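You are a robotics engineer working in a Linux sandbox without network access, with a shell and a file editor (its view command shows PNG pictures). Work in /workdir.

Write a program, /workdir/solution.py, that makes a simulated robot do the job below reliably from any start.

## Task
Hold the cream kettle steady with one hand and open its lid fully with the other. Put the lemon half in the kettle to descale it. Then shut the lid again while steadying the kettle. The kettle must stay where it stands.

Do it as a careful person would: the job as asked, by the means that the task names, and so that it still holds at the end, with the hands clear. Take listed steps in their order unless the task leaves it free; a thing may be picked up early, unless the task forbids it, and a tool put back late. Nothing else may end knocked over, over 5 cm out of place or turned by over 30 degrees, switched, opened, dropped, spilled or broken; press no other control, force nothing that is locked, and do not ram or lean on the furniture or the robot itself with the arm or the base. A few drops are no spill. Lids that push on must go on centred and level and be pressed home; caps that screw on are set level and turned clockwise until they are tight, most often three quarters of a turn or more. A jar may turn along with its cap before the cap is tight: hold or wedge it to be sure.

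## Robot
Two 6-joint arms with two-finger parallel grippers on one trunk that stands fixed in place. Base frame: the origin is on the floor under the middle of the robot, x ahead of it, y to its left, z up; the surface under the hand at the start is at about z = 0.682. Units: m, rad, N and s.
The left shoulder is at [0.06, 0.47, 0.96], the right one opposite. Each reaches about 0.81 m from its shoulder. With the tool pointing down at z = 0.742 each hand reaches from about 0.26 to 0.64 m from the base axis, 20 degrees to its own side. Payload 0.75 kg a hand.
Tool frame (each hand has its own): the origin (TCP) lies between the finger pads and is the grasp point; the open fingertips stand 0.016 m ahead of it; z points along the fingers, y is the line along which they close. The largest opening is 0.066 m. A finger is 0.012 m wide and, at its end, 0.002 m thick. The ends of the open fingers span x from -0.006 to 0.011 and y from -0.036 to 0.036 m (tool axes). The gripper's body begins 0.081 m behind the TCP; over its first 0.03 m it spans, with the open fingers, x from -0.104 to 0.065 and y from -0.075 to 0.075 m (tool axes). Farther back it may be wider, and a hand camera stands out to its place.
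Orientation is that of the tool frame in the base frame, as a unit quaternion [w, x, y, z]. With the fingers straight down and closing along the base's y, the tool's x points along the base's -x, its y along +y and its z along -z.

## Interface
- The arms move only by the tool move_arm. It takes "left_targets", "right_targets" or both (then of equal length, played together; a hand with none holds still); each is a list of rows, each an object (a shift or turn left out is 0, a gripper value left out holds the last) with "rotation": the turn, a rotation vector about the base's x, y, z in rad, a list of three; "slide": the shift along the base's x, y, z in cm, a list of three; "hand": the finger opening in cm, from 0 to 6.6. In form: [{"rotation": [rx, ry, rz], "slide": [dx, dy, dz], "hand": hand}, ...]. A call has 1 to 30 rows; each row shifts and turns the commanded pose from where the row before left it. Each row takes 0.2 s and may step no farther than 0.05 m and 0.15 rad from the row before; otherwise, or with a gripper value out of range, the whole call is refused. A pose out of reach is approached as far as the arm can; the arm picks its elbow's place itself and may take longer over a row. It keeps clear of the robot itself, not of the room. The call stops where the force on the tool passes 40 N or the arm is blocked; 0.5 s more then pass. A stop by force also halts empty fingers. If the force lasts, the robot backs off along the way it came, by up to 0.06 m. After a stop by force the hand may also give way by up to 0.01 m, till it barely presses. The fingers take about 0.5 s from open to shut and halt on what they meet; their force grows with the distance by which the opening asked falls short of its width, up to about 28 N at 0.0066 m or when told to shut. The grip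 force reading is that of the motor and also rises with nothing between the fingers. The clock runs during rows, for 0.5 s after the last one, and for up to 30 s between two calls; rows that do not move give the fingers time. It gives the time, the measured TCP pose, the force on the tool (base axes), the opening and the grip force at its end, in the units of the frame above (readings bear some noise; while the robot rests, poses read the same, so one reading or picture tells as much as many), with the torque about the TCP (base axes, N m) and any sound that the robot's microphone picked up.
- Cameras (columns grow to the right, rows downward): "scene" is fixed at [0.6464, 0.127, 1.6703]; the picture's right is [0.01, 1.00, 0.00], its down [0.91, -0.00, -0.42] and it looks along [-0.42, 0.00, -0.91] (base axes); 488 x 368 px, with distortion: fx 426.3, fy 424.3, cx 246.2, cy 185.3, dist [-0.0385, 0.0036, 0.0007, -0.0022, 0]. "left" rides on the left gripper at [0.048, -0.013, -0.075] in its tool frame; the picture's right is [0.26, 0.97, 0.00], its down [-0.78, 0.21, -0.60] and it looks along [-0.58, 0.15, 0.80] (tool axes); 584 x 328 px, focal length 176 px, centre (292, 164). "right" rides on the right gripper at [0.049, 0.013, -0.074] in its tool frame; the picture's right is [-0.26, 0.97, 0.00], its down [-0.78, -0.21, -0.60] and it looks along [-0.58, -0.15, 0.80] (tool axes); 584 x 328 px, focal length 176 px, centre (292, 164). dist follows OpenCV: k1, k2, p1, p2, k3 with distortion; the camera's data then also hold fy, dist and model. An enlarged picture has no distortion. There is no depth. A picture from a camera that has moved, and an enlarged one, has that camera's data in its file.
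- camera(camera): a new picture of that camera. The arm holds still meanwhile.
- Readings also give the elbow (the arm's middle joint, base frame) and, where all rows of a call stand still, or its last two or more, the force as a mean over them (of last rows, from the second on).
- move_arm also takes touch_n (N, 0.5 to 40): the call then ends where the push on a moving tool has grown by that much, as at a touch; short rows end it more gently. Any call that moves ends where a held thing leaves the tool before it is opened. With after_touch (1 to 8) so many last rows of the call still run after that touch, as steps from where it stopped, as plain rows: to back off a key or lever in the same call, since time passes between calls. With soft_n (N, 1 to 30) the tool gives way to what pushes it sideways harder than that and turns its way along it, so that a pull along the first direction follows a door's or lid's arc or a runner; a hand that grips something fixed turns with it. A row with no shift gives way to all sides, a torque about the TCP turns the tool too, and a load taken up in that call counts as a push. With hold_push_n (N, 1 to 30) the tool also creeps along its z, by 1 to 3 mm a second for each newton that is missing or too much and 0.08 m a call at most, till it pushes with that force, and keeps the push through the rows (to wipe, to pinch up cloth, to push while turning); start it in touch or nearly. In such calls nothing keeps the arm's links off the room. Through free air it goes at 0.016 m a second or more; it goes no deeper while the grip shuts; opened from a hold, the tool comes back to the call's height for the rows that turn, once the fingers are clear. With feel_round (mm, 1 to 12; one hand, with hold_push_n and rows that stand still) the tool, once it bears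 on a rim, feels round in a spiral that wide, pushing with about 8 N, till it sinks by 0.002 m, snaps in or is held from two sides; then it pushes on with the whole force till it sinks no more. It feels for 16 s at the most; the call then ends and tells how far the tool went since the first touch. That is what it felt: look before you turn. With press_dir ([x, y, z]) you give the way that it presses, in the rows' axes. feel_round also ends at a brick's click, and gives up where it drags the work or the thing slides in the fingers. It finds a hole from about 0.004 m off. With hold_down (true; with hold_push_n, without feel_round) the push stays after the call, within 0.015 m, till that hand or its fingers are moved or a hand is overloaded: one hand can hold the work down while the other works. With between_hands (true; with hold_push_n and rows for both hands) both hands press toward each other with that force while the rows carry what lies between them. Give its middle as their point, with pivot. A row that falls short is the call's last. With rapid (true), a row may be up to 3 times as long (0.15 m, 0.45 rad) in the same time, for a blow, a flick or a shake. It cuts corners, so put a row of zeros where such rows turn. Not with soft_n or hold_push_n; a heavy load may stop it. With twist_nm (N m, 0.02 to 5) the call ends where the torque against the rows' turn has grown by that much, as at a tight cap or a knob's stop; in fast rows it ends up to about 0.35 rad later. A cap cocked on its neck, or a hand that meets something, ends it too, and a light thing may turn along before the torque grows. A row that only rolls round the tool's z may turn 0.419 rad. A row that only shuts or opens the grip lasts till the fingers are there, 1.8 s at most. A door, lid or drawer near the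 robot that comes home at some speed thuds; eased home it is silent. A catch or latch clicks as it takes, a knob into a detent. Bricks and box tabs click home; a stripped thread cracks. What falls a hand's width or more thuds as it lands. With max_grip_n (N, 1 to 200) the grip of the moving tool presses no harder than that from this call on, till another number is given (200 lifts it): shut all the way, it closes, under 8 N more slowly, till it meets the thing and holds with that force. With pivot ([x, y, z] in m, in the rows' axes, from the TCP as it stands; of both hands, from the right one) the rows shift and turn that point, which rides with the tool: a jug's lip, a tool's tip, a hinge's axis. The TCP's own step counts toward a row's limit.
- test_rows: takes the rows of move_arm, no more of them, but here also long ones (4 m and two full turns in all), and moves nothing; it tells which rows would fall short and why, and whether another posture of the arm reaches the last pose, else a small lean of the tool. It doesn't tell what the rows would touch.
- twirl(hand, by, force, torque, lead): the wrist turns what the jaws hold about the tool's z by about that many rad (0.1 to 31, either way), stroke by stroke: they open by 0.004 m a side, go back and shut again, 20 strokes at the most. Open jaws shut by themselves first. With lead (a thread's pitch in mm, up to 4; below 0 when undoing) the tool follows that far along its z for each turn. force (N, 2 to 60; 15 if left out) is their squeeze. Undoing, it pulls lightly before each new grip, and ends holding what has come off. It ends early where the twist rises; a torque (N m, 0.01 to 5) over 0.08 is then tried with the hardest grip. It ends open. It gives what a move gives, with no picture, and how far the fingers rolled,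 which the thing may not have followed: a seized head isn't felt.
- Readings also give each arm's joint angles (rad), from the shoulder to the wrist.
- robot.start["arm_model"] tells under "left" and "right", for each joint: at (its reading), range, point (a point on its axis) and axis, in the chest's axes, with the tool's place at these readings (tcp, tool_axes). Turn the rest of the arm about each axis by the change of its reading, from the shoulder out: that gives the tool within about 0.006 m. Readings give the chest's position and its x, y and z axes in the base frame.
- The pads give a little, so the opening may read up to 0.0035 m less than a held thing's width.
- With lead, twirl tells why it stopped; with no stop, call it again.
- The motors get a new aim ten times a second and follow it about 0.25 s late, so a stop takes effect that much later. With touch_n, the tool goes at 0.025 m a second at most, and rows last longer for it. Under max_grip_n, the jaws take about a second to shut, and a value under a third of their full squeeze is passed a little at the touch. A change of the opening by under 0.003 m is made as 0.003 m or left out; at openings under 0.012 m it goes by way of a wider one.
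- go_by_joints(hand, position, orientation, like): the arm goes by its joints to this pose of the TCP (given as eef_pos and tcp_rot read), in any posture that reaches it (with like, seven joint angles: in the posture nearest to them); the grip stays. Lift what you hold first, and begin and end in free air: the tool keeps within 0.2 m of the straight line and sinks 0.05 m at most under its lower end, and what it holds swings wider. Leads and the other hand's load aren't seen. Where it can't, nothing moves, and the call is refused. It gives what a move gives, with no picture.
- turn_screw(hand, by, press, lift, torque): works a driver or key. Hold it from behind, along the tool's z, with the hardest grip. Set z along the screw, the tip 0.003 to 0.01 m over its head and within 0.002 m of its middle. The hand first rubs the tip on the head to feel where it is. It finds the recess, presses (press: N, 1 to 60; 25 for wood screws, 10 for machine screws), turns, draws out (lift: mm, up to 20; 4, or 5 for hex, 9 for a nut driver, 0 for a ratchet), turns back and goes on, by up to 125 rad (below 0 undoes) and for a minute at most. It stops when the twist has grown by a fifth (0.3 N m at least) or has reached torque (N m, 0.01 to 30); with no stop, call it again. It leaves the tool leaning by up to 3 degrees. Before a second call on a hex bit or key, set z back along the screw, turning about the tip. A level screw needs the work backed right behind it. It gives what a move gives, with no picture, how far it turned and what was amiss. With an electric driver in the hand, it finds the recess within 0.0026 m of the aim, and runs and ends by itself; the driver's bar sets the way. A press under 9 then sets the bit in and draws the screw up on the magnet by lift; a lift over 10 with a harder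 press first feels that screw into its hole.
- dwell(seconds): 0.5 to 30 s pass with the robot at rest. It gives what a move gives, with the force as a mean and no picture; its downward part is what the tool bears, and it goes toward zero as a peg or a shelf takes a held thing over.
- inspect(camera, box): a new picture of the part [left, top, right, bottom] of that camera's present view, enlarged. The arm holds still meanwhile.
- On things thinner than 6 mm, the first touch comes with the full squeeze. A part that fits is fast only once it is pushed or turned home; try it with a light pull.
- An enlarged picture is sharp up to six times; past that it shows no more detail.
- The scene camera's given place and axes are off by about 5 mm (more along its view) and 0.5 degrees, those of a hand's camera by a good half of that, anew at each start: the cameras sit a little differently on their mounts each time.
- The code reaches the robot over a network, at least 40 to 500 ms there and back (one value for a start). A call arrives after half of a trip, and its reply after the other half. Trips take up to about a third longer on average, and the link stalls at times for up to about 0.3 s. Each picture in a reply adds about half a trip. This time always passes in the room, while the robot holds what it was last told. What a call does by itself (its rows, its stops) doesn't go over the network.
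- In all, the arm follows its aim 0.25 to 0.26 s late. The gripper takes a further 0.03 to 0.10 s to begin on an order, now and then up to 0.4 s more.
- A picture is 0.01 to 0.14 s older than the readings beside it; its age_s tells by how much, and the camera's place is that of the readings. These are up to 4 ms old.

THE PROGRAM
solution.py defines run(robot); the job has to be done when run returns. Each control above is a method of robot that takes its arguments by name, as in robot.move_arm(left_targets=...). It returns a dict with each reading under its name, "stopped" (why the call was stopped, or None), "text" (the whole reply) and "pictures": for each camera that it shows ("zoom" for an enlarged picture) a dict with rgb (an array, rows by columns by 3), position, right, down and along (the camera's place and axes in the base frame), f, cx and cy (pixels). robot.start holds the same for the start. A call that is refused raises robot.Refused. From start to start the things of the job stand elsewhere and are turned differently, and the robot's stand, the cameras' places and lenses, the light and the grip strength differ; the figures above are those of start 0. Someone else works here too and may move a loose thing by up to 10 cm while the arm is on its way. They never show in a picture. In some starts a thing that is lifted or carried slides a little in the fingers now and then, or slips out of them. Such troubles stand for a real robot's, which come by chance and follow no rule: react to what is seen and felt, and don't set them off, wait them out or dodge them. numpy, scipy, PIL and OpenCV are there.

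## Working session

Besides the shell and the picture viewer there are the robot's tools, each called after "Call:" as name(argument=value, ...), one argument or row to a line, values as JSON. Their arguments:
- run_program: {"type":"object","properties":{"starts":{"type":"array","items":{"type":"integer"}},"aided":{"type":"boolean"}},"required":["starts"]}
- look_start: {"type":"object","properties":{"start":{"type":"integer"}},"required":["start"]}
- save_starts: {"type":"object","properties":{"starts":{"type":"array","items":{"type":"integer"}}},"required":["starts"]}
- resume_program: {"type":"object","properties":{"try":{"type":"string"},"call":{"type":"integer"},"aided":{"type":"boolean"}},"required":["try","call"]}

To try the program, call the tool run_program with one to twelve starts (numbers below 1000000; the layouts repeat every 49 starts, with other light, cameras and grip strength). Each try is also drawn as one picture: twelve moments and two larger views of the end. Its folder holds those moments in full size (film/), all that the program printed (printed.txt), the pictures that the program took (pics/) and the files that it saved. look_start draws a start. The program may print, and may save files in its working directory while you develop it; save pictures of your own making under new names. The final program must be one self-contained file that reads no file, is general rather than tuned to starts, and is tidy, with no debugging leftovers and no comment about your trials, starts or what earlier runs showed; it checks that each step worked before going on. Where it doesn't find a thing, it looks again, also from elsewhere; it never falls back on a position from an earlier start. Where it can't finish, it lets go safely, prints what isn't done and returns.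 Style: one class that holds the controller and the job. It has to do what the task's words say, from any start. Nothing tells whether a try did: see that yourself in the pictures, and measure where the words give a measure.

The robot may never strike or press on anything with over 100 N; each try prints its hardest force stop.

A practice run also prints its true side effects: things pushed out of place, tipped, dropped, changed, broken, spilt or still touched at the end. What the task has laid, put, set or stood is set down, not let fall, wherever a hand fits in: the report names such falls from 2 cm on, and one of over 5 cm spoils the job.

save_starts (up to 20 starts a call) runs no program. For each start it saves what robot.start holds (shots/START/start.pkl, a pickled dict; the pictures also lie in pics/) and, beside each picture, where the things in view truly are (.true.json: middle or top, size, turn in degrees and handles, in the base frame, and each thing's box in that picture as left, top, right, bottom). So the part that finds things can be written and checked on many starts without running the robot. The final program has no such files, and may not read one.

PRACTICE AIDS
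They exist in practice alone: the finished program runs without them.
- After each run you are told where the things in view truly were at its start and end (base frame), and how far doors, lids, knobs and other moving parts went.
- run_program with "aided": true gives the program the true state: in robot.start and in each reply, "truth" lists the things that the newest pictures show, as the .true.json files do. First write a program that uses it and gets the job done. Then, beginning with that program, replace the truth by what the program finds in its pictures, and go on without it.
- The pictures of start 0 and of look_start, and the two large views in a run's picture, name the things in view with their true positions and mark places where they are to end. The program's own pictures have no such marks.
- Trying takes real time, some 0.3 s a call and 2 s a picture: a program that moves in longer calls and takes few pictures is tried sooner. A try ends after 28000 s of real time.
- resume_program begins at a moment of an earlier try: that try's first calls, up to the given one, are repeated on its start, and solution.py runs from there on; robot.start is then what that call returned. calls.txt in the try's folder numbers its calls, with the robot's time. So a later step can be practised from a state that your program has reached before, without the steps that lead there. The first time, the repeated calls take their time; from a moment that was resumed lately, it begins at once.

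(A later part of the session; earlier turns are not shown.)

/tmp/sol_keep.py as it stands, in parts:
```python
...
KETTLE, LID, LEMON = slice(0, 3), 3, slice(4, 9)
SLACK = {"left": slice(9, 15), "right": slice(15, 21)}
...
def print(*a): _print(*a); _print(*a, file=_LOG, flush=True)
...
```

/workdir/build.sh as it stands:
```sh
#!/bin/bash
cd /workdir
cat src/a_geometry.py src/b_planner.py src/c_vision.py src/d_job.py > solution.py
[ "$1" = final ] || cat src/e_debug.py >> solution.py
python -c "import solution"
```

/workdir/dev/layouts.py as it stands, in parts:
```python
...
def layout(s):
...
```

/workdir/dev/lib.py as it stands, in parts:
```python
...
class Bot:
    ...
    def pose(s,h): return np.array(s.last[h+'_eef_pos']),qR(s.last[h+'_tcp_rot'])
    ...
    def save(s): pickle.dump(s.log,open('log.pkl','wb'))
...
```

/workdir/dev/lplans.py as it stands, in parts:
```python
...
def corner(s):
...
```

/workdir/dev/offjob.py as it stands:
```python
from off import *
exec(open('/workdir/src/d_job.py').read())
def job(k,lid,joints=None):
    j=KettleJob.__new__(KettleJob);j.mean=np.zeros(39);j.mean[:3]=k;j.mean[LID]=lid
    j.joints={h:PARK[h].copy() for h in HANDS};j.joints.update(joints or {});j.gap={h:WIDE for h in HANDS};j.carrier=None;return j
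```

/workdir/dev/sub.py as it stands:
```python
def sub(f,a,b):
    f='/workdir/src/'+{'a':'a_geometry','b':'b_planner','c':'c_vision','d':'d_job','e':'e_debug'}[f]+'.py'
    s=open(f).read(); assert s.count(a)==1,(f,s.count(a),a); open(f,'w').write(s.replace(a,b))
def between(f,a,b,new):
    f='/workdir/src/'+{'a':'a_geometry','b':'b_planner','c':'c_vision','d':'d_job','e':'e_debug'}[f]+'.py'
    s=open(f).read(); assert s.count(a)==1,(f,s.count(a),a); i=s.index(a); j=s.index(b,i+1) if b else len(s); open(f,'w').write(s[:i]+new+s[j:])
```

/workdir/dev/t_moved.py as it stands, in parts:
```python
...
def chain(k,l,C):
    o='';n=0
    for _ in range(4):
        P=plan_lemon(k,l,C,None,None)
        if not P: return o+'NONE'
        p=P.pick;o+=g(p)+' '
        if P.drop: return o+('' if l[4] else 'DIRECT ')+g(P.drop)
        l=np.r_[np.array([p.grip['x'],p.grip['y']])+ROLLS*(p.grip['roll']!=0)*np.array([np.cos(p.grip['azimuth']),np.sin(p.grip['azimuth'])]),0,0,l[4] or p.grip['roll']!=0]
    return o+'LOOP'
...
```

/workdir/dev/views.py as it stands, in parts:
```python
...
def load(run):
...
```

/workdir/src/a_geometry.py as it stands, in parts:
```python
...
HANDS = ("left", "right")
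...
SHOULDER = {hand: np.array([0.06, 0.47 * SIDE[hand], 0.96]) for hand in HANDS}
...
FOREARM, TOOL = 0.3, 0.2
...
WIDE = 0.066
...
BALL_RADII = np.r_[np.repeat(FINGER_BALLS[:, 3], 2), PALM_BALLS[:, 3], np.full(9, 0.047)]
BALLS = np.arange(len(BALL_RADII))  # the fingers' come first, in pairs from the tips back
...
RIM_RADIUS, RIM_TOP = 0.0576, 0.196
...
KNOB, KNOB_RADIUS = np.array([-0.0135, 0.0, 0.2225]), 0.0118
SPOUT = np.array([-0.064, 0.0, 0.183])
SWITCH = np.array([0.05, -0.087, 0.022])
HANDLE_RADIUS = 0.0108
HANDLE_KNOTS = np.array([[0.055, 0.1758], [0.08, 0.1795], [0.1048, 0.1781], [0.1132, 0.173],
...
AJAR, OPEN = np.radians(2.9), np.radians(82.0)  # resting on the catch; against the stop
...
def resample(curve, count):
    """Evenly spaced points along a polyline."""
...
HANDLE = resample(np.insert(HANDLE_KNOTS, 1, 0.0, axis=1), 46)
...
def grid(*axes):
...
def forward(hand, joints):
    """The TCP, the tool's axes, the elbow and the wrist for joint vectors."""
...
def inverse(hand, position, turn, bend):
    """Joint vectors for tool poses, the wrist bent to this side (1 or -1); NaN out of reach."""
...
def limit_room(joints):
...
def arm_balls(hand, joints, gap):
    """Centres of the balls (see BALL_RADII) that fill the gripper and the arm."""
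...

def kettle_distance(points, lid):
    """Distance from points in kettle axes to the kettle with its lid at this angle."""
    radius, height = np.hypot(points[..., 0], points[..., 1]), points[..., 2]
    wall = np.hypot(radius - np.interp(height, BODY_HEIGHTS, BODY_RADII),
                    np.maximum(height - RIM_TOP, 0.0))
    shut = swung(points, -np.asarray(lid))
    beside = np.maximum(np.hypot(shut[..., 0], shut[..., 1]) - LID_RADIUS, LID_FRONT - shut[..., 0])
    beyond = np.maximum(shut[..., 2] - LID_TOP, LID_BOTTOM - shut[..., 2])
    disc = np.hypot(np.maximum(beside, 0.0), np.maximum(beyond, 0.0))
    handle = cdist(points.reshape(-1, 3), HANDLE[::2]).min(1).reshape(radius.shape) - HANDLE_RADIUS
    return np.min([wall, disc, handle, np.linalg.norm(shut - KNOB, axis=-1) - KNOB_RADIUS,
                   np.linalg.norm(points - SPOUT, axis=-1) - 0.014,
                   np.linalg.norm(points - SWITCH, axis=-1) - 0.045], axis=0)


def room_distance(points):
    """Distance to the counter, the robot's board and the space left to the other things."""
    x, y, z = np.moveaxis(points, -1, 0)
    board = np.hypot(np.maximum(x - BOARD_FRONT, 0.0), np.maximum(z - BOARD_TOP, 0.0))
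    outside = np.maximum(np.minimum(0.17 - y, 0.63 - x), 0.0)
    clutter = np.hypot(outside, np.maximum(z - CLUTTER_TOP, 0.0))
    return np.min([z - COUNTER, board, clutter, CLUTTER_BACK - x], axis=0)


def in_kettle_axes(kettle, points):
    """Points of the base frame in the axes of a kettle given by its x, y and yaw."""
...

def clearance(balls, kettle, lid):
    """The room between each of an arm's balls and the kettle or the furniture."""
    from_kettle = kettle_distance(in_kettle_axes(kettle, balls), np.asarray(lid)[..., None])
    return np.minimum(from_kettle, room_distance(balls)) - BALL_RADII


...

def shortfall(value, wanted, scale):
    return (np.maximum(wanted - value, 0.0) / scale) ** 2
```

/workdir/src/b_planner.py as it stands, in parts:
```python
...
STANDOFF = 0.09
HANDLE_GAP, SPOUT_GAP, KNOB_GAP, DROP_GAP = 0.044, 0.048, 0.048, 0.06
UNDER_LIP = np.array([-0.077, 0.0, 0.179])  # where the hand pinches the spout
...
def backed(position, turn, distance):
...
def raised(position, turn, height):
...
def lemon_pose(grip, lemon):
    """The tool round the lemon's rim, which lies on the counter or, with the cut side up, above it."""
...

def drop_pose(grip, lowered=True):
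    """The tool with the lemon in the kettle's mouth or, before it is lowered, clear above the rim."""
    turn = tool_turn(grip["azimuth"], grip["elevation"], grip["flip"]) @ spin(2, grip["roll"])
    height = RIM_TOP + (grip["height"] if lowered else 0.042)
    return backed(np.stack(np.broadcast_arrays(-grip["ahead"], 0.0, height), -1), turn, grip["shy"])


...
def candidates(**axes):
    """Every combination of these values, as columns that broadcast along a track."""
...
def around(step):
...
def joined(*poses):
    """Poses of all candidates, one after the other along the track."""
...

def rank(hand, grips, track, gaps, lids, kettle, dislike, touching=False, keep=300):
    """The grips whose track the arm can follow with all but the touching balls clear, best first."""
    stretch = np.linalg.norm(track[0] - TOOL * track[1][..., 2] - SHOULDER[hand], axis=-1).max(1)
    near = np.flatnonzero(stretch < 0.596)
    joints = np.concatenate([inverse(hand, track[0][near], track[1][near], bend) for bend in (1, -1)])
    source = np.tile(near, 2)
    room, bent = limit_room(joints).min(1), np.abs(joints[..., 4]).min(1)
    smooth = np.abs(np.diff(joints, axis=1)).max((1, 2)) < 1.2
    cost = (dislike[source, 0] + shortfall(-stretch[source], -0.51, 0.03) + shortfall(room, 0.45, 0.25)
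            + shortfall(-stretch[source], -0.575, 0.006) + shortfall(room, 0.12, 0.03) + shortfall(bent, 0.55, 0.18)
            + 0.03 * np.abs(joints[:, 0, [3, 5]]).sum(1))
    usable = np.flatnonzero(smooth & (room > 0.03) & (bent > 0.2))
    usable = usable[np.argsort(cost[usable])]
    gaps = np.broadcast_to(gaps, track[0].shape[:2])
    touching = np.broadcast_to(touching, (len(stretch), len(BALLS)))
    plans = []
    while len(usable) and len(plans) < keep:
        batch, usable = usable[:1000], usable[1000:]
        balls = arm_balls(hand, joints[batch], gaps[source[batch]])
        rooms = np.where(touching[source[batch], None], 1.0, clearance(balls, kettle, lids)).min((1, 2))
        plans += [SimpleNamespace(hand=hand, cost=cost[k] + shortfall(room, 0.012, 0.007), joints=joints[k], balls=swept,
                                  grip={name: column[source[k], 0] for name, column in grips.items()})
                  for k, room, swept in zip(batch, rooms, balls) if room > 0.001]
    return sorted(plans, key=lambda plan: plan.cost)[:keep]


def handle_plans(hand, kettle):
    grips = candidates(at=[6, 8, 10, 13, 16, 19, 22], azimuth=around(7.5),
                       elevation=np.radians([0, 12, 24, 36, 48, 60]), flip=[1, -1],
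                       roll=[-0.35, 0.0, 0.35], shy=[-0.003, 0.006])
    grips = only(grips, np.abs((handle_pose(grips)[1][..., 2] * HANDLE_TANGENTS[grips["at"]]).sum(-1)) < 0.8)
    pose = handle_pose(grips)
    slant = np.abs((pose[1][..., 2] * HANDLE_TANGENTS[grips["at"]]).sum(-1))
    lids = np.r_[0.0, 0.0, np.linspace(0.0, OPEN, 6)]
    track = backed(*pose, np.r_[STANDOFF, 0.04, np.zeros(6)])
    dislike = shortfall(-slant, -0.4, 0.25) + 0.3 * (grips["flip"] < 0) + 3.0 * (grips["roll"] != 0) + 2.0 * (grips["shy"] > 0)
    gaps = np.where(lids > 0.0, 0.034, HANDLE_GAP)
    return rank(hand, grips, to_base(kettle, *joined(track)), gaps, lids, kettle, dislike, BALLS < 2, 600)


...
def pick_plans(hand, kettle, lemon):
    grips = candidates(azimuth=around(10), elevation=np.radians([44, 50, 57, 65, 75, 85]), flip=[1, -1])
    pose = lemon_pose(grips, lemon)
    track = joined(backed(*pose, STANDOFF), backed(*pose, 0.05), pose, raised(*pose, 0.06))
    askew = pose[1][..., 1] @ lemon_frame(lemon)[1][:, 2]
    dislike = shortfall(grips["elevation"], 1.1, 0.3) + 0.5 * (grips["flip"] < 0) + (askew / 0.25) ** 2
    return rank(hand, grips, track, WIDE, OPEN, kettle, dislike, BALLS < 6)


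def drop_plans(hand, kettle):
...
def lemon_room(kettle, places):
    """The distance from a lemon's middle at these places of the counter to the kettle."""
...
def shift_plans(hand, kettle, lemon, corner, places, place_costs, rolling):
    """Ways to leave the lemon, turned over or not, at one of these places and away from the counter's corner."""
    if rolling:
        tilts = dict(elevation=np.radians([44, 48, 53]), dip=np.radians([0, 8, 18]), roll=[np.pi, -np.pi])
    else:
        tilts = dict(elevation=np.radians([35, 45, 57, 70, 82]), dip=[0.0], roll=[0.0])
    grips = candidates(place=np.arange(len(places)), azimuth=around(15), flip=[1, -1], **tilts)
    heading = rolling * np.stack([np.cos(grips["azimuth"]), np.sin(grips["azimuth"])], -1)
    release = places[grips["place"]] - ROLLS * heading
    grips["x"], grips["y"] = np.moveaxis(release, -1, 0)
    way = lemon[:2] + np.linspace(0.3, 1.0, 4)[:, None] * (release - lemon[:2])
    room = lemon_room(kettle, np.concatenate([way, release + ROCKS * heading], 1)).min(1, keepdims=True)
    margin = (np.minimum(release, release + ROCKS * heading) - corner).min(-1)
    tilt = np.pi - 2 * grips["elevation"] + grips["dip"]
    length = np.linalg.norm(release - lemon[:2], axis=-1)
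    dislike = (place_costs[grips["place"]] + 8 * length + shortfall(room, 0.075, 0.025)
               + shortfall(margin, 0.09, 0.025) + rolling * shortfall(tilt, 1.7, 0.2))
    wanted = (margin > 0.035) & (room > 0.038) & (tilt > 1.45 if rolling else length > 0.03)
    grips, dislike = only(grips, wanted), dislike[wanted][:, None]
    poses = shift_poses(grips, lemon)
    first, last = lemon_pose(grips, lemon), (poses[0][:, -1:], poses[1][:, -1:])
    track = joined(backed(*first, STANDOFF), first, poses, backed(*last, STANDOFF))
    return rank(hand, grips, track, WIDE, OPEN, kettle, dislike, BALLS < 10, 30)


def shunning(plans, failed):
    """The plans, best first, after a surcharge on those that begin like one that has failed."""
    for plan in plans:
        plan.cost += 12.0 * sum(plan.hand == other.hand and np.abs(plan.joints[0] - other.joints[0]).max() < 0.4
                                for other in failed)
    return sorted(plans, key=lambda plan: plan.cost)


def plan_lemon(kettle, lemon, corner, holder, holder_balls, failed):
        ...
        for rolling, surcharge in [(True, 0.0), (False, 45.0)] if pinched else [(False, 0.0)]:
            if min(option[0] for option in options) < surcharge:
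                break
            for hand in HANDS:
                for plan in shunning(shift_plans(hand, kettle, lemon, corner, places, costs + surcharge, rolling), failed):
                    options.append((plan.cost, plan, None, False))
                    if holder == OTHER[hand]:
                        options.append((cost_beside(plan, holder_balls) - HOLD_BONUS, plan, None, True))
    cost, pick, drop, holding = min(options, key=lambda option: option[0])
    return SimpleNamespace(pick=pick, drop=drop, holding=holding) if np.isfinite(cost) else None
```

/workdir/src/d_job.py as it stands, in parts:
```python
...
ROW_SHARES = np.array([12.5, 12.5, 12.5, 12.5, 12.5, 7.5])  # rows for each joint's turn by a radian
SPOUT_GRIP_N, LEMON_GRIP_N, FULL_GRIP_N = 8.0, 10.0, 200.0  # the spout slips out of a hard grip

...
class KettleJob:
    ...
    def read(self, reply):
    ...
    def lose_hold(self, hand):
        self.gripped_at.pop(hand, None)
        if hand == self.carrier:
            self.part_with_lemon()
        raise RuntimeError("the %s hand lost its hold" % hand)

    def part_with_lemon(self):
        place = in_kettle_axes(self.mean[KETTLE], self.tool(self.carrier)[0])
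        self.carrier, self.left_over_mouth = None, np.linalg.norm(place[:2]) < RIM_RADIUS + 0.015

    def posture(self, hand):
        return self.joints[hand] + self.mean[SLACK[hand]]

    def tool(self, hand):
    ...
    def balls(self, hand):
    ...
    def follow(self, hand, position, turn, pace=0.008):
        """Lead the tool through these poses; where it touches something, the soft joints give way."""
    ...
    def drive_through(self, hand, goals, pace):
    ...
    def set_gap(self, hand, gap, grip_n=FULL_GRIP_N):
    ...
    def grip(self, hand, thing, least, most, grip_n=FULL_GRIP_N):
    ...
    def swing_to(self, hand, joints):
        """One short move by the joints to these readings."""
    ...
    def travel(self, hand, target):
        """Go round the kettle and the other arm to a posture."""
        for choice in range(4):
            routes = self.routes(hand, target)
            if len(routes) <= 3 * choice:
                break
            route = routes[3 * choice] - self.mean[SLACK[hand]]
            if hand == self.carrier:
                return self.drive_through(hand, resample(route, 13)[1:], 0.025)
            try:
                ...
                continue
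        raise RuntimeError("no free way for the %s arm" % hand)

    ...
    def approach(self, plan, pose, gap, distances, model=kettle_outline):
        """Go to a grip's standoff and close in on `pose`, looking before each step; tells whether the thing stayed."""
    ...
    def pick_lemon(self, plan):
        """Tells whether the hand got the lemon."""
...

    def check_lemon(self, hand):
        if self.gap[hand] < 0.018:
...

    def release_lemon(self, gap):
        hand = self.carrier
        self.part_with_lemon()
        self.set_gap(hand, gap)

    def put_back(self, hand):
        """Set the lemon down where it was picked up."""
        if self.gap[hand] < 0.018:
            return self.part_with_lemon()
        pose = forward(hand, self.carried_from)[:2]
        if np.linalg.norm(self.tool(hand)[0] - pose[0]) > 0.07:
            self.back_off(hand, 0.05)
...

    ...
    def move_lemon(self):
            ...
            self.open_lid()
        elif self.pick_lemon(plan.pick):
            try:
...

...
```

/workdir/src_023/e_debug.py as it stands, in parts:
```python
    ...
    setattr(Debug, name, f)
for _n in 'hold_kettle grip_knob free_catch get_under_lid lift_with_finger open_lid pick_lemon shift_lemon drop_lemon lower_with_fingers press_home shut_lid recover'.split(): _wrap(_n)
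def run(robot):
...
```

View /tmp/m.png

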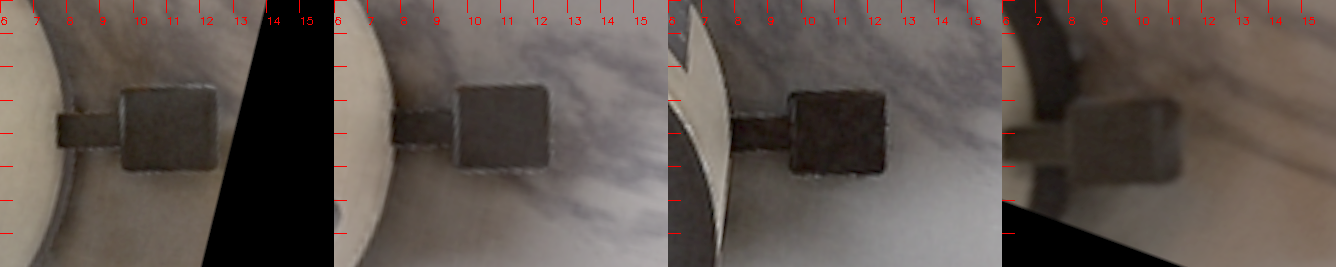

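```bash
cd /workdir/dev && cp -r ../src ../src_028 && python - <<'E'
from sub import *
sub('a','''SPOUT = np.array([-0.064, 0.0, 0.183])
SWITCH = np.array([0.05, -0.087, 0.022])
''','''SPOUT, SPOUT_RADIUS = np.array([-0.064, 0.0, 0.183]), 0.014
SWITCH, SWITCH_RADIUS = np.array([0.054, -0.0935, 0.022]), 0.025
''')
sub('a','''def kettle_distance(points, lid):''','''def nearest(points, centres, radii):
    """The distance from each point to the nearest of these balls."""
    flat = points.reshape(-1, 3)
    parts = np.array_split(flat, len(flat) // 5000 + 1)
    return np.concatenate([(cdist(part, centres) - radii).min(1) for part in parts]).reshape(points.shape[:-1])


def kettle_distance(points, lid):''')
between('a','    handle = cdist(points.reshape','\n\ndef room_distance','''    return np.min([wall, disc, nearest(points, HANDLE[::2], HANDLE_RADIUS), nearest(shut, [KNOB], KNOB_RADIUS),
                   nearest(points, [SPOUT, SWITCH], [SPOUT_RADIUS, SWITCH_RADIUS])], axis=0)
''')
between('a','def clearance(balls, kettle, lid):','def shortfall','''def clearance(balls, kettle, lid, on_kettle=False, on_counter=False):
    """The room between each of an arm's balls and the kettle or the furniture, but for those meant to touch."""
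    from_kettle = kettle_distance(in_kettle_axes(kettle, balls), np.asarray(lid)[..., None])
    return np.minimum(from_kettle + on_kettle, room_distance(balls) + on_counter) - BALL_RADII


def room_between(balls, others):
    """The room between each of an arm's balls and the other arm's."""
    return nearest(balls, others, BALL_RADII) - BALL_RADII


''')
sub('b','dislike, touching=False, keep=300):','dislike, on_kettle=False, on_counter=False, keep=300):')
sub('b','    touching = np.broadcast_to(touching, (len(stretch), len(BALLS)))\n','    on_kettle = np.broadcast_to(on_kettle, (len(stretch), len(BALLS)))\n')
sub('b','rooms = np.where(touching[source[batch], None], 1.0, clearance(balls, kettle, lids)).min((1, 2))','rooms = clearance(balls, kettle, lids, on_kettle[source[batch], None], on_counter).min((1, 2))')
sub('b','dislike, BALLS < 2, 600)','dislike, BALLS < 2, keep=600)')
sub('b','track, WIDE, OPEN, kettle, dislike, BALLS < 6)','track, WIDE, OPEN, kettle, dislike, on_counter=BALLS < 6)')
sub('b','track, WIDE, OPEN, kettle, dislike, BALLS < 10, 30)','track, WIDE, OPEN, kettle, dislike, on_counter=BALLS < 10, keep=30)')
sub('d','''        if hand == self.carrier:
            self.part_with_lemon()
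        raise RuntimeError("the %s hand lost its hold" % hand)''','''        if hand == self.carrier:
            self.release_lemon(DROP_GAP)
        raise RuntimeError("the %s hand lost its hold" % hand)''')
between('d','    def part_with_lemon(self):','    def posture(','')
between('d','    def release_lemon(self, gap):','        pose = forward(hand, self.carried_from)','''    def release_lemon(self, gap):
        hand = self.carrier
        place = in_kettle_axes(self.mean[KETTLE], self.tool(hand)[0])
        self.carrier, self.left_over_mouth = None, np.linalg.norm(place[:2]) < RIM_RADIUS + 0.015
        self.set_gap(hand, gap)

    def put_back(self, hand):
        """Set the lemon down where it was picked up."""
        if self.gap[hand] < 0.018:
            return self.release_lemon(DROP_GAP)
''')
between('d','        for choice in range(4):\n            routes','        raise RuntimeError("no free way','''        for choice, stride in enumerate((1.0, 0.5, 0.7, 0.35)):
            routes = self.routes(hand, target)
            if not routes:
                break
            route = routes[min(4 * (choice // 2), len(routes) - 1)] - self.mean[SLACK[hand]]
            if hand == self.carrier:
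                return self.drive_through(hand, resample(route, 13)[1:], 0.025)
            try:
                for start, end in zip(route, route[1:]):
                    count = int(np.ceil((np.abs(end - start) / LONGEST_SWING).max() / stride - 0.01))
                    for joints in np.linspace(start, end, count + 1)[1:]:
                        self.swing_to(hand, joints)
                return
            except self.robot.Refused:
                continue
''')
sub('d','SPOUT_GRIP_N, LEMON_GRIP_N','LONGEST_SWING = np.array([0.6, 0.6, 0.6, 0.9, 0.6, 1.6])  # of each joint in one move by the joints\nSPOUT_GRIP_N, LEMON_GRIP_N')
E
sed -i 's/plan_lemon(k,l,C,None,None)/plan_lemon(k,l,C,None,None,[])/' lplans.py t_moved.py
python t_mem.py; python - <<'E'
import sys;sys.path.insert(0,'/workdir/dev')
from t_moved import *
print(chain(np.array([.432,.055,.097]),np.array([.553,-.043,0,0,0]),corner(13)))
E
grep -n "plan \|Setback\|> " ../runs/028_start4/log.txt | cut -c1-170 | sed -n 8,24p
```

```text
plan_lid peak 191 MB, 3.1 s
routes peak 138 MB, 0.5 s
361
plan_lemon peak 315 MB, 9.8 s
search_kettle peak 171 MB, 4.9 s
NONE
26:   48    gap l 0.0 -> 0.0224 20.5
28:   48   > free_catch
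37:   58   gap l 0.044 -> 0.0443 0.1
39:   61   > get_under_lid
40:   61    plan left 1.8 {'pitch': 38.0, 'skew': -12.0, 'last_pitch': 42.0, 'veer': 0.0, 'roll': 0.0, 'lever': 0.055, 'aside': 0.018, 'gap': 0.05, 'flip': -1.0}
41:   62    gap l 0.066 -> 0.0659 0.0
51:   76   > lift_with_finger
71:  100  gap l 0.066 -> 0.0659 0.1
72:  103  gap r 0.044 -> 0.044 0.1
74:  115  gap r 0.066 -> 0.0659 0.1
78:  115  > pick_lemon
79:  115   plan right 9.1 {'place': 16.0, 'azimuth': 195.0, 'flip': -1.0, 'elevation': 48.0, 'dip': 8.0, 'roll': 180.0, 'x': 0.413, 'y': -0.026}
89:  138  > pick_lemon
90:  138   plan right 14.5 {'place': 15.0, 'azimuth': 270.0, 'flip': 1.0, 'elevation': 44.0, 'dip': 0.0, 'roll': -180.0, 'x': 0.384, 'y': -0.038}
99:  159   gap r 0.0 -> 0.0489 9.8
101:  159  > shift_lemon
104:  181   gap r 0.066 -> 0.0653 0.1
```

```bash
cd /workdir/dev && cat > t_why.py <<'E'
from lplans import *
k=np.array([.432,.055,.097]);l=np.array([.553,-.043,0,0,0]);C=corner(13);print(C,lemon_room(k,l[None,:2]))
for h in HANDS:
    print(h,len(pick_plans(h,k,l)),len(drop_plans(h,k)))
    for az in range(150,330,15):
        o=''
        for el in (35,44,53,65):
            gr=dict(azimuth=np.radians(az),elevation=np.radians(el),flip=1)
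            best=None
            for flip in (1,-1):
                gr['flip']=flip;pose=lemon_pose(gr,l);tr=backed(pose[0],pose[1],np.array([.09,.05,0]));w=np.linalg.norm(tr[0]-TOOL*tr[1][:,2]-SHOULDER[h],axis=-1).max()
                for bend in (1,-1):
                    q=inverse(h,tr[0],np.tile(tr[1],(3,1,1)),bend)
                    if np.isnan(q).any(): continue
                    B=arm_balls(h,q,WIDE);rk=clearance(B,k,OPEN,False,True);rc=clearance(B,k,OPEN,True,BALLS<6)
                    t=(min(rk.min(),rc.min(),limit_room(q).min()/10),'w%.0f k%.0f/%d c%.0f/%d lim%.2f b%.2f'%(w*1e3,rk.min()*1e3,rk.min(0).argmin(),rc.min()*1e3,rc.min(0).argmin(),limit_room(q).min(),abs(q[:,4]).min()))
                    best=max(best or t,t)
            if best: o+=' | el%d %s'%(el,best[1])
        if o: print(az,o)
E
python t_why.py
```

```text
[ 0.276 -0.302] [0.034]
left 0 1000
150  | el35 w572 k-44/38 c4/28 lim-0.08 b0.30 | el44 w585 k-33/38 c14/6 lim-0.10 b0.31 | el53 w600 k-37/40 c14/8 lim-0.19 b0.48
165  | el35 w592 k-43/38 c-19/32 lim-0.20 b0.60 | el44 w601 k-46/38 c4/32 lim-0.24 b0.61
right 0 1000
165  | el35 w594 k-43/38 c-19/32 lim-0.21 b1.04 | el44 w595 k-46/38 c4/32 lim-0.17 b1.02 | el53 w601 k-41/38 c17/6 lim-0.19 b1.05
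180  | el35 w557 k-20/26 c4/28 lim-0.02 b0.73 | el44 w563 k-20/26 c14/6 lim0.01 b0.70 | el53 w572 k-16/15 c14/8 lim-0.00 b0.74 | el65 w593 k-17/17 c19/8 lim-0.08 b0.92
195  | el35 w527 k-19/23 c-19/32 lim0.07 b0.49 | el44 w538 k-20/22 c14/6 lim0.09 b0.43 | el53 w551 k-20/18 c14/8 lim0.08 b0.48 | el65 w582 k-16/27 c21/6 lim-0.01 b0.76
210  | el35 w510 k-26/10 c4/28 lim0.12 b0.32 | el44 w523 k-21/10 c14/6 lim0.14 b0.18 | el53 w542 k-15/10 c17/6 lim0.12 b0.27 | el65 w574 k-7/10 c21/6 lim0.03 b0.65
225  | el35 w506 k-28/13 c-19/32 lim0.12 b0.29 | el44 w521 k-26/10 c14/7 lim0.14 b0.07 | el53 w540 k-21/10 c17/6 lim0.13 b0.21 | el65 w573 k-14/10 c21/6 lim0.04 b0.63
240  | el35 w518 k-16/6 c4/28 lim0.10 b0.40 | el44 w528 k-15/9 c4/32 lim0.12 b0.31 | el53 w548 k-16/6 c17/6 lim0.10 b0.38 | el65 w578 k-15/6 c17/18 lim0.01 b0.70
255  | el35 w542 k-9/8 c4/28 lim0.03 b0.61 | el44 w551 k-9/8 c13/18 lim0.05 b0.57 | el53 w564 k-9/6 c9/18 lim0.04 b0.62 | el65 w586 k-9/7 c6/27 lim-0.03 b0.83
270  | el35 w576 k-6/4 c-4/18 lim-0.10 b0.89 | el44 w580 k-7/4 c-4/18 lim-0.07 b0.87 | el53 w587 k-6/3 c-4/27 lim-0.08 b0.89 | el65 w603 k-7/7 c-4/27 lim-0.19 b1.05
```

```bash
cd /workdir/dev && cat > t_mv2.py <<'E'
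from lplans import *
def moved(s,n):
    k,l0=layout(s);C=corner(s);rng=np.random.default_rng(s);out=[]
    while len(out)<n:
        a=rng.uniform(0,6.283);l=l0+rng.uniform(.05,.1)*np.array([np.cos(a),np.sin(a)])
        if (l-C).min()>.03 and np.linalg.norm(l-k[:2])>.125 and lemon_room(k,l[None])[0]>.028 and l[0]<C[0]+.34: out.append(l)
    return k,C,out
if __name__=='__main__':
  R=[]
  for s in range(int(sys.argv[1]),49,2):
    k,C,L=moved(s,30)
    places=np.stack(grid(np.arange(C[0]+.05,.53,.03),np.arange(C[1]+.05,.1,.03)),1);places=places[lemon_room(k,places)>.048]
    for l in L:
        l=np.r_[l,0,0,0];c=min([p.cost for h in HANDS for p in pick_plans(h,k,l)[:1]],default=np.inf)
        R.append((s,*l[:2],c,lemon_room(k,l[None,:2])[0],*in_kettle_axes(k,np.r_[l[:2],0])[:2]))
  np.save('/tmp/mv%s.npy'%sys.argv[1],R)
E
time (python t_mv2.py 0 & python t_mv2.py 1; wait); python - <<'E'
import numpy as np
np.set_printoptions(precision=3,suppress=True,linewidth=200)
R=np.vstack([np.load('/tmp/mv%d.npy'%i) for i in (0,1)]);print(len(R),[(t,int((R[:,3]>t).sum())) for t in (3,6,10,20,40,1e3)])
B=R[R[:,3]>12];B=B[np.argsort(B[:,4])]
for r in B: print('%2d %.3f %.3f cost %5.0f room %3.0f r %.0f az %4.0f'%(r[0],r[1],r[2],r[3],r[4]*1e3,1e3*np.hypot(*r[5:]),np.degrees(np.arctan2(r[6],r[5]))))
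E
```

```text
1470 [(3, 99), (6, 54), (10, 41), (20, 25), (40, 25), (1000.0, 25)]
44 0.477 0.010 cost   inf room  28 r 150 az  -45
44 0.481 0.045 cost   inf room  28 r 125 az  -35
44 0.480 0.010 cost   inf room  31 r 152 az  -44
13 0.546 -0.062 cost   inf room  31 r 161 az  -52
47 0.489 0.012 cost   inf room  33 r 126 az  -32
21 0.542 0.036 cost   inf room  49 r 126 az   91
 0 0.524 0.032 cost    17 room  67 r 144 az   89
21 0.532 0.013 cost    12 room  69 r 146 az   84
22 0.537 0.053 cost   inf room  72 r 150 az  107
22 0.531 0.048 cost   inf room  72 r 150 az  104
38 0.578 -0.005 cost   inf room  73 r 151 az -149
38 0.584 -0.012 cost   inf room  82 r 160 az -149
38 0.570 -0.027 cost    13 room  86 r 163 az -157
22 0.548 0.036 cost   inf room  92 r 170 az  106
 0 0.546 0.013 cost   inf room  95 r 172 az   92
38 0.584 -0.039 cost    15 room 103 r 180 az -155
38 0.613 -0.037 cost   inf room 120 r 197 az -148
38 0.595 -0.055 cost    14 room 123 r 200 az -155
38 0.606 -0.049 cost   inf room 124 r 201 az -152
22 0.584 0.019 cost   inf room 129 r 207 az  110
 5 0.630 -0.130 cost   inf room 134 r 211 az -126
38 0.622 -0.049 cost   inf room 136 r 213 az -148
22 0.588 0.009 cost   inf room 140 r 217 az  109
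38 0.616 -0.069 cost   inf room 146 r 224 az -153
22 0.587 -0.004 cost   inf room 148 r 226 az  106
38 0.616 -0.075 cost    19 room 151 r 228 az -154
22 0.592 -0.010 cost   inf room 156 r 233 az  106
 5 0.646 -0.147 cost   inf room 157 r 234 az -126
36 0.591 -0.044 cost    17 room 162 r 239 az  154
 5 0.647 -0.168 cost   inf room 173 r 250 az -130
 5 0.637 -0.182 cost   inf room 176 r 253 az -133
38 0.639 -0.140 cost   inf room 218 r 295 az -158
real	0m37.135s
user	1m7.268s
sys	0m3.976s
```

```bash
cd /workdir/dev && cat > t_mv3.py <<'E'
from t_moved import *
R=np.vstack([np.load('/tmp/mv%d.npy'%i) for i in (0,1)]);B=R[R[:,3]>12];B=B[np.argsort(B[:,4])]
for r in B[int(sys.argv[1])::2]:
    s=int(r[0]);k=layout(s)[0];C=corner(s);l=np.r_[r[1:3],0,0,0]
    print('%3.0f %2d'%(r[4]*1e3,s),C,l[:2],'dist %.3f'%np.hypot(*(l[:2]-SHOULDER['right'][:2])),chain(k,l,C),flush=True)
E
time (python t_mv3.py 0 > /tmp/a.txt & python t_mv3.py 1 > /tmp/b.txt; wait); cat /tmp/a.txt /tmp/b.txt | sort -n | cut -c1-200; python - <<'E'
import sys;sys.path.insert(0,'/workdir/dev')
from lplans import *
print('max original lemon distance from right shoulder',np.sort([np.hypot(*(layout(s)[1]-SHOULDER['right'][:2])) for s in range(49)])[-6:])
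E
```

```text
 28 44 [ 0.27  -0.204] [0.477 0.01 ] dist 0.636 NONE
 28 44 [ 0.27  -0.204] [0.481 0.045] dist 0.665 NONE
 31 13 [ 0.276 -0.302] [ 0.546 -0.062] dist 0.635 NONE
 31 44 [ 0.27  -0.204] [0.48 0.01] dist 0.638 NONE
 33 47 [ 0.274 -0.26 ] [0.489 0.012] dist 0.645 NONE
 49 21 [ 0.282 -0.262] [0.542 0.036] dist 0.699 NONE
 67  0 [ 0.278 -0.196] [0.524 0.032] dist 0.683 R31.0[240,1,44,0,-180,463,-30]555 L6.0[150,50,1]551 L1.3[220,57,-1,0,8,3,0]512
 69 21 [ 0.282 -0.262] [0.532 0.013] dist 0.675 R21.6[210,1,44,0,180,418,13]549 L0.6[150,65,1]510 L2.1[240,35,-1,12,8,3,0]527
 72 22 [ 0.286 -0.196] [0.531 0.048] dist 0.701 NONE
 72 22 [ 0.286 -0.196] [0.537 0.053] dist 0.708 NONE
 73 38 [ 0.324 -0.246] [ 0.578 -0.005] dist 0.696 NONE
 82 38 [ 0.324 -0.246] [ 0.584 -0.012] dist 0.696 NONE
 86 38 [ 0.324 -0.246] [ 0.57  -0.027] dist 0.676 R22.9[210,-1,48,8,180,460,-61]551 R0.5[270,57,1]480 R3.1[150,15,1,24,8,3,0]523
 92 22 [ 0.286 -0.196] [0.548 0.036] dist 0.704 NONE
 95  0 [ 0.278 -0.196] [0.546 0.013] dist 0.685 NONE
103 38 [ 0.324 -0.246] [ 0.584 -0.039] dist 0.678 R27.7[240,-1,44,8,-180,539,-110]555 R0.7[180,57,1]498 R3.5[110,25,1,12,8,12,0]537
120 38 [ 0.324 -0.246] [ 0.613 -0.037] dist 0.703 NONE
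123 38 [ 0.324 -0.246] [ 0.595 -0.055] dist 0.678 R27.4[210,-1,53,18,-180,460,-31]563 R0.7[270,57,1]499 R3.1[150,15,1,24,8,3,0]523
124 38 [ 0.324 -0.246] [ 0.606 -0.049] dist 0.689 NONE
129 22 [ 0.286 -0.196] [0.584 0.019] dist 0.717 NONE
134  5 [ 0.324 -0.252] [ 0.63 -0.13] dist 0.664 NONE
136 38 [ 0.324 -0.246] [ 0.622 -0.049] dist 0.702 NONE
140 22 [ 0.286 -0.196] [0.588 0.009] dist 0.713 NONE
146 38 [ 0.324 -0.246] [ 0.616 -0.069] dist 0.685 NONE
148 22 [ 0.286 -0.196] [ 0.587 -0.004] dist 0.703 NONE
151 38 [ 0.324 -0.246] [ 0.616 -0.075] dist 0.682 R18.7[200,44,-1]553 DIRECT R3.7[110,15,-1,24,8,3,0]532
156 22 [ 0.286 -0.196] [ 0.592 -0.01 ] dist 0.703 NONE
157  5 [ 0.324 -0.252] [ 0.646 -0.147] dist 0.669 NONE
162 36 [ 0.27  -0.204] [ 0.591 -0.044] dist 0.681 R16.9[210,50,-1]560 DIRECT R6.1[110,15,1,24,8,12,0]554
173  5 [ 0.324 -0.252] [ 0.647 -0.168] dist 0.660 NONE
176  5 [ 0.324 -0.252] [ 0.637 -0.182] dist 0.645 R13.4[180,-1,44,8,180,554,-172]530 R0.4[250,65,1]495 R1.1[170,45,1,12,8,3,0]511
218 38 [ 0.324 -0.246] [ 0.639 -0.14 ] dist 0.666 NONE
max original lemon distance from right shoulder [0.578 0.597 0.597 0.624 0.625 0.632]
real	1m16.117s
user	2m26.349s
sys	0m2.481s
```

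```bash
cd /workdir/dev && python - <<'E'
from sub import *
sub('b','HANDLE_GAP, SPOUT_GAP, KNOB_GAP, DROP_GAP = 0.044, 0.048, 0.048, 0.06','HANDLE_GAP, SPOUT_GAP, KNOB_GAP, DROP_GAP, NUDGE_GAP = 0.044, 0.048, 0.048, 0.06, 0.038')
sub('b','def drop_pose(grip, lowered=True):','''def nudge_pose(grip, lemon, share):
    """The tool astride the lemon's top, this share of its way sideways over the counter."""
    position, turn = raised(*lemon_pose(grip, lemon), 0.016)
    return position + np.asarray(share * grip["way"] * grip["flip"])[..., None] * turn[..., 1], turn


def drop_pose(grip, lowered=True):''')
sub('b','def shunning(plans, failed):','''def nudge_plans(hand, kettle, lemon):
    """Ways to push the lemon out of a place that is too tight for the open fingers, to one that is not."""
    grips = candidates(azimuth=around(10), elevation=np.radians([44, 53, 65]), flip=[1, -1],
                       way=[-0.045, -0.03, 0.03, 0.045])
    first, last = nudge_pose(grips, lemon, 0.0), nudge_pose(grips, lemon, 1.0)
    track = joined(backed(*first, STANDOFF), backed(*first, 0.03), first, last, backed(*last, STANDOFF))
    plans = rank(hand, grips, track, NUDGE_GAP, OPEN, kettle, 0.5 * (grips["flip"] < 0), on_counter=BALLS < 6, keep=60)
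    for plan in plans:
        pushed = lemon[:2] + 0.85 * np.subtract(*[nudge_pose(plan.grip, lemon, share)[0][:2] for share in (1.0, 0.0)])
        picks = pick_plans(hand, kettle, np.r_[pushed, lemon[2:]])
        plan.cost += picks[0].cost if picks else np.inf
    return plans


def shunning(plans, failed):''')
sub('b','''    cost, pick, drop, holding = min(options''','''    if pinched and min(option[0] for option in options) > 60.0:
        options += [(plan.cost + 50.0, plan, None, False)
                    for hand in HANDS for plan in shunning(nudge_plans(hand, kettle, lemon), failed)]
    cost, pick, drop, holding = min(options''')
sub('d','''    def check_lemon(self, hand):''','''    def nudge_lemon(self, plan):
        if self.approach(plan, lambda: nudge_pose(plan.grip, self.mean[LEMON], 0.0), NUDGE_GAP,
                         (0.04, 0.01, 0.0), lemon_outline):
            self.follow(plan.hand, *nudge_pose(plan.grip, self.mean[LEMON], 1.0), 0.004)

    def check_lemon(self, hand):''')
sub('d','''        elif self.pick_lemon(plan.pick):''','''        elif "way" in plan.pick.grip:
            self.nudge_lemon(plan.pick)
        elif self.pick_lemon(plan.pick):''')
sub('e','pick_lemon shift_lemon','pick_lemon nudge_lemon shift_lemon')
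E
python - <<'E'
s=open('/workdir/dev/t_moved.py').read()
s=s.replace("        l=np.r_[np.array([p.grip['x']","        if 'way' in p.grip: o+='NUDGE ';l=np.r_[l[:2]+.85*(nudge_pose(p.grip,l,1.)[0]-nudge_pose(p.grip,l,0.)[0])[:2],0,0,0];continue\n        l=np.r_[np.array([p.grip['x']")
open('/workdir/dev/t_moved.py','w').write(s)
E
time (python t_mv3.py 0 > /tmp/a.txt & python t_mv3.py 1 > /tmp/b.txt; wait); cat /tmp/a.txt /tmp/b.txt | sort -n | cut -c1-220;python - <<'E'
import sys;sys.path.insert(0,'/workdir/dev')
from t_moved import *
print(chain(np.array([.432,.055,.097]),np.array([.553,-.043,0,0,0]),corner(13)))
E
```

```text
 28 44 [ 0.27  -0.204] [0.477 0.01 ] dist 0.636 R9.3[250,44,1,-0.03]527 NUDGE R13.6[255,1,44,0,-180,508,-65]535 R0.7[190,65,1]516 R2.5[230,35,1,12,8,3,0]541
 28 44 [ 0.27  -0.204] [0.481 0.045] dist 0.665 NONE
 31 13 [ 0.276 -0.302] [ 0.546 -0.062] dist 0.635 R8.3[240,44,1,-0.03]524 NUDGE R12.0[240,1,44,0,-180,521,-166]525 R0.2[170,65,1]474 R1.2[200,35,1,12,8,3,0]502
 31 44 [ 0.27  -0.204] [0.48 0.01] dist 0.638 R8.7[250,44,1,-0.03]530 NUDGE R14.2[255,1,44,0,-180,508,-65]538 R0.7[190,65,1]516 R2.5[230,35,1,12,8,3,0]541
 33 47 [ 0.274 -0.26 ] [0.489 0.012] dist 0.645 R10.4[250,44,1,-0.03]537 NUDGE R19.2[240,-1,53,18,-180,519,-94]543 R0.7[180,57,1]495 R5.0[250,25,1,12,8,12,0]555
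 49 21 [ 0.282 -0.262] [0.542 0.036] dist 0.699 NONE
 67  0 [ 0.278 -0.196] [0.524 0.032] dist 0.683 R31.0[240,1,44,0,-180,463,-30]555 L6.0[150,50,1]551 L1.3[220,57,-1,0,8,3,0]512
 69 21 [ 0.282 -0.262] [0.532 0.013] dist 0.675 R21.6[210,1,44,0,180,418,13]549 L0.6[150,65,1]510 L2.1[240,35,-1,12,8,3,0]527
 72 22 [ 0.286 -0.196] [0.531 0.048] dist 0.701 NONE
 72 22 [ 0.286 -0.196] [0.537 0.053] dist 0.708 NONE
 73 38 [ 0.324 -0.246] [ 0.578 -0.005] dist 0.696 NONE
 82 38 [ 0.324 -0.246] [ 0.584 -0.012] dist 0.696 NONE
 86 38 [ 0.324 -0.246] [ 0.57  -0.027] dist 0.676 R22.9[210,-1,48,8,180,460,-61]551 R0.5[270,57,1]480 R3.1[150,15,1,24,8,3,0]523
 92 22 [ 0.286 -0.196] [0.548 0.036] dist 0.704 NONE
 95  0 [ 0.278 -0.196] [0.546 0.013] dist 0.685 R24.2[240,44,-1,0.045]553 NUDGE R24.4[210,-1,44,8,180,414,-11]550 L2.1[170,57,1]535 L1.3[220,57,-1,0,8,3,0]512
103 38 [ 0.324 -0.246] [ 0.584 -0.039] dist 0.678 R27.7[240,-1,44,8,-180,539,-110]555 R0.7[180,57,1]498 R3.5[110,25,1,12,8,12,0]537
120 38 [ 0.324 -0.246] [ 0.613 -0.037] dist 0.703 NONE
123 38 [ 0.324 -0.246] [ 0.595 -0.055] dist 0.678 R27.4[210,-1,53,18,-180,460,-31]563 R0.7[270,57,1]499 R3.1[150,15,1,24,8,3,0]523
124 38 [ 0.324 -0.246] [ 0.606 -0.049] dist 0.689 R33.0[200,44,-1,-0.03]559 NUDGE R18.1[200,44,-1]553 DIRECT R3.7[110,15,-1,24,8,3,0]532
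129 22 [ 0.286 -0.196] [0.584 0.019] dist 0.717 NONE
134  5 [ 0.324 -0.252] [ 0.63 -0.13] dist 0.664 NONE
136 38 [ 0.324 -0.246] [ 0.622 -0.049] dist 0.702 NONE
140 22 [ 0.286 -0.196] [0.588 0.009] dist 0.713 NONE
146 38 [ 0.324 -0.246] [ 0.616 -0.069] dist 0.685 NONE
148 22 [ 0.286 -0.196] [ 0.587 -0.004] dist 0.703 NONE
151 38 [ 0.324 -0.246] [ 0.616 -0.075] dist 0.682 R18.7[200,44,-1]553 DIRECT R3.7[110,15,-1,24,8,3,0]532
156 22 [ 0.286 -0.196] [ 0.592 -0.01 ] dist 0.703 NONE
157  5 [ 0.324 -0.252] [ 0.646 -0.147] dist 0.669 NONE
162 36 [ 0.27  -0.204] [ 0.591 -0.044] dist 0.681 R16.9[210,50,-1]560 DIRECT R6.1[110,15,1,24,8,12,0]554
173  5 [ 0.324 -0.252] [ 0.647 -0.168] dist 0.660 NONE
176  5 [ 0.324 -0.252] [ 0.637 -0.182] dist 0.645 R13.4[180,-1,44,8,180,554,-172]530 R0.4[250,65,1]495 R1.1[170,45,1,12,8,3,0]511
218 38 [ 0.324 -0.246] [ 0.639 -0.14 ] dist 0.666 NONE
R14.9[220,65,1,-0.03]571 NUDGE R13.4[240,1,44,0,-180,521,-166]533 R0.2[180,75,1]489 R1.2[210,45,1,12,8,3,0]516
real	1m39.645s
user	2m56.416s
sys	0m3.113s
```

```bash
cd /workdir && ./build.sh
```

```text
(no output)
```

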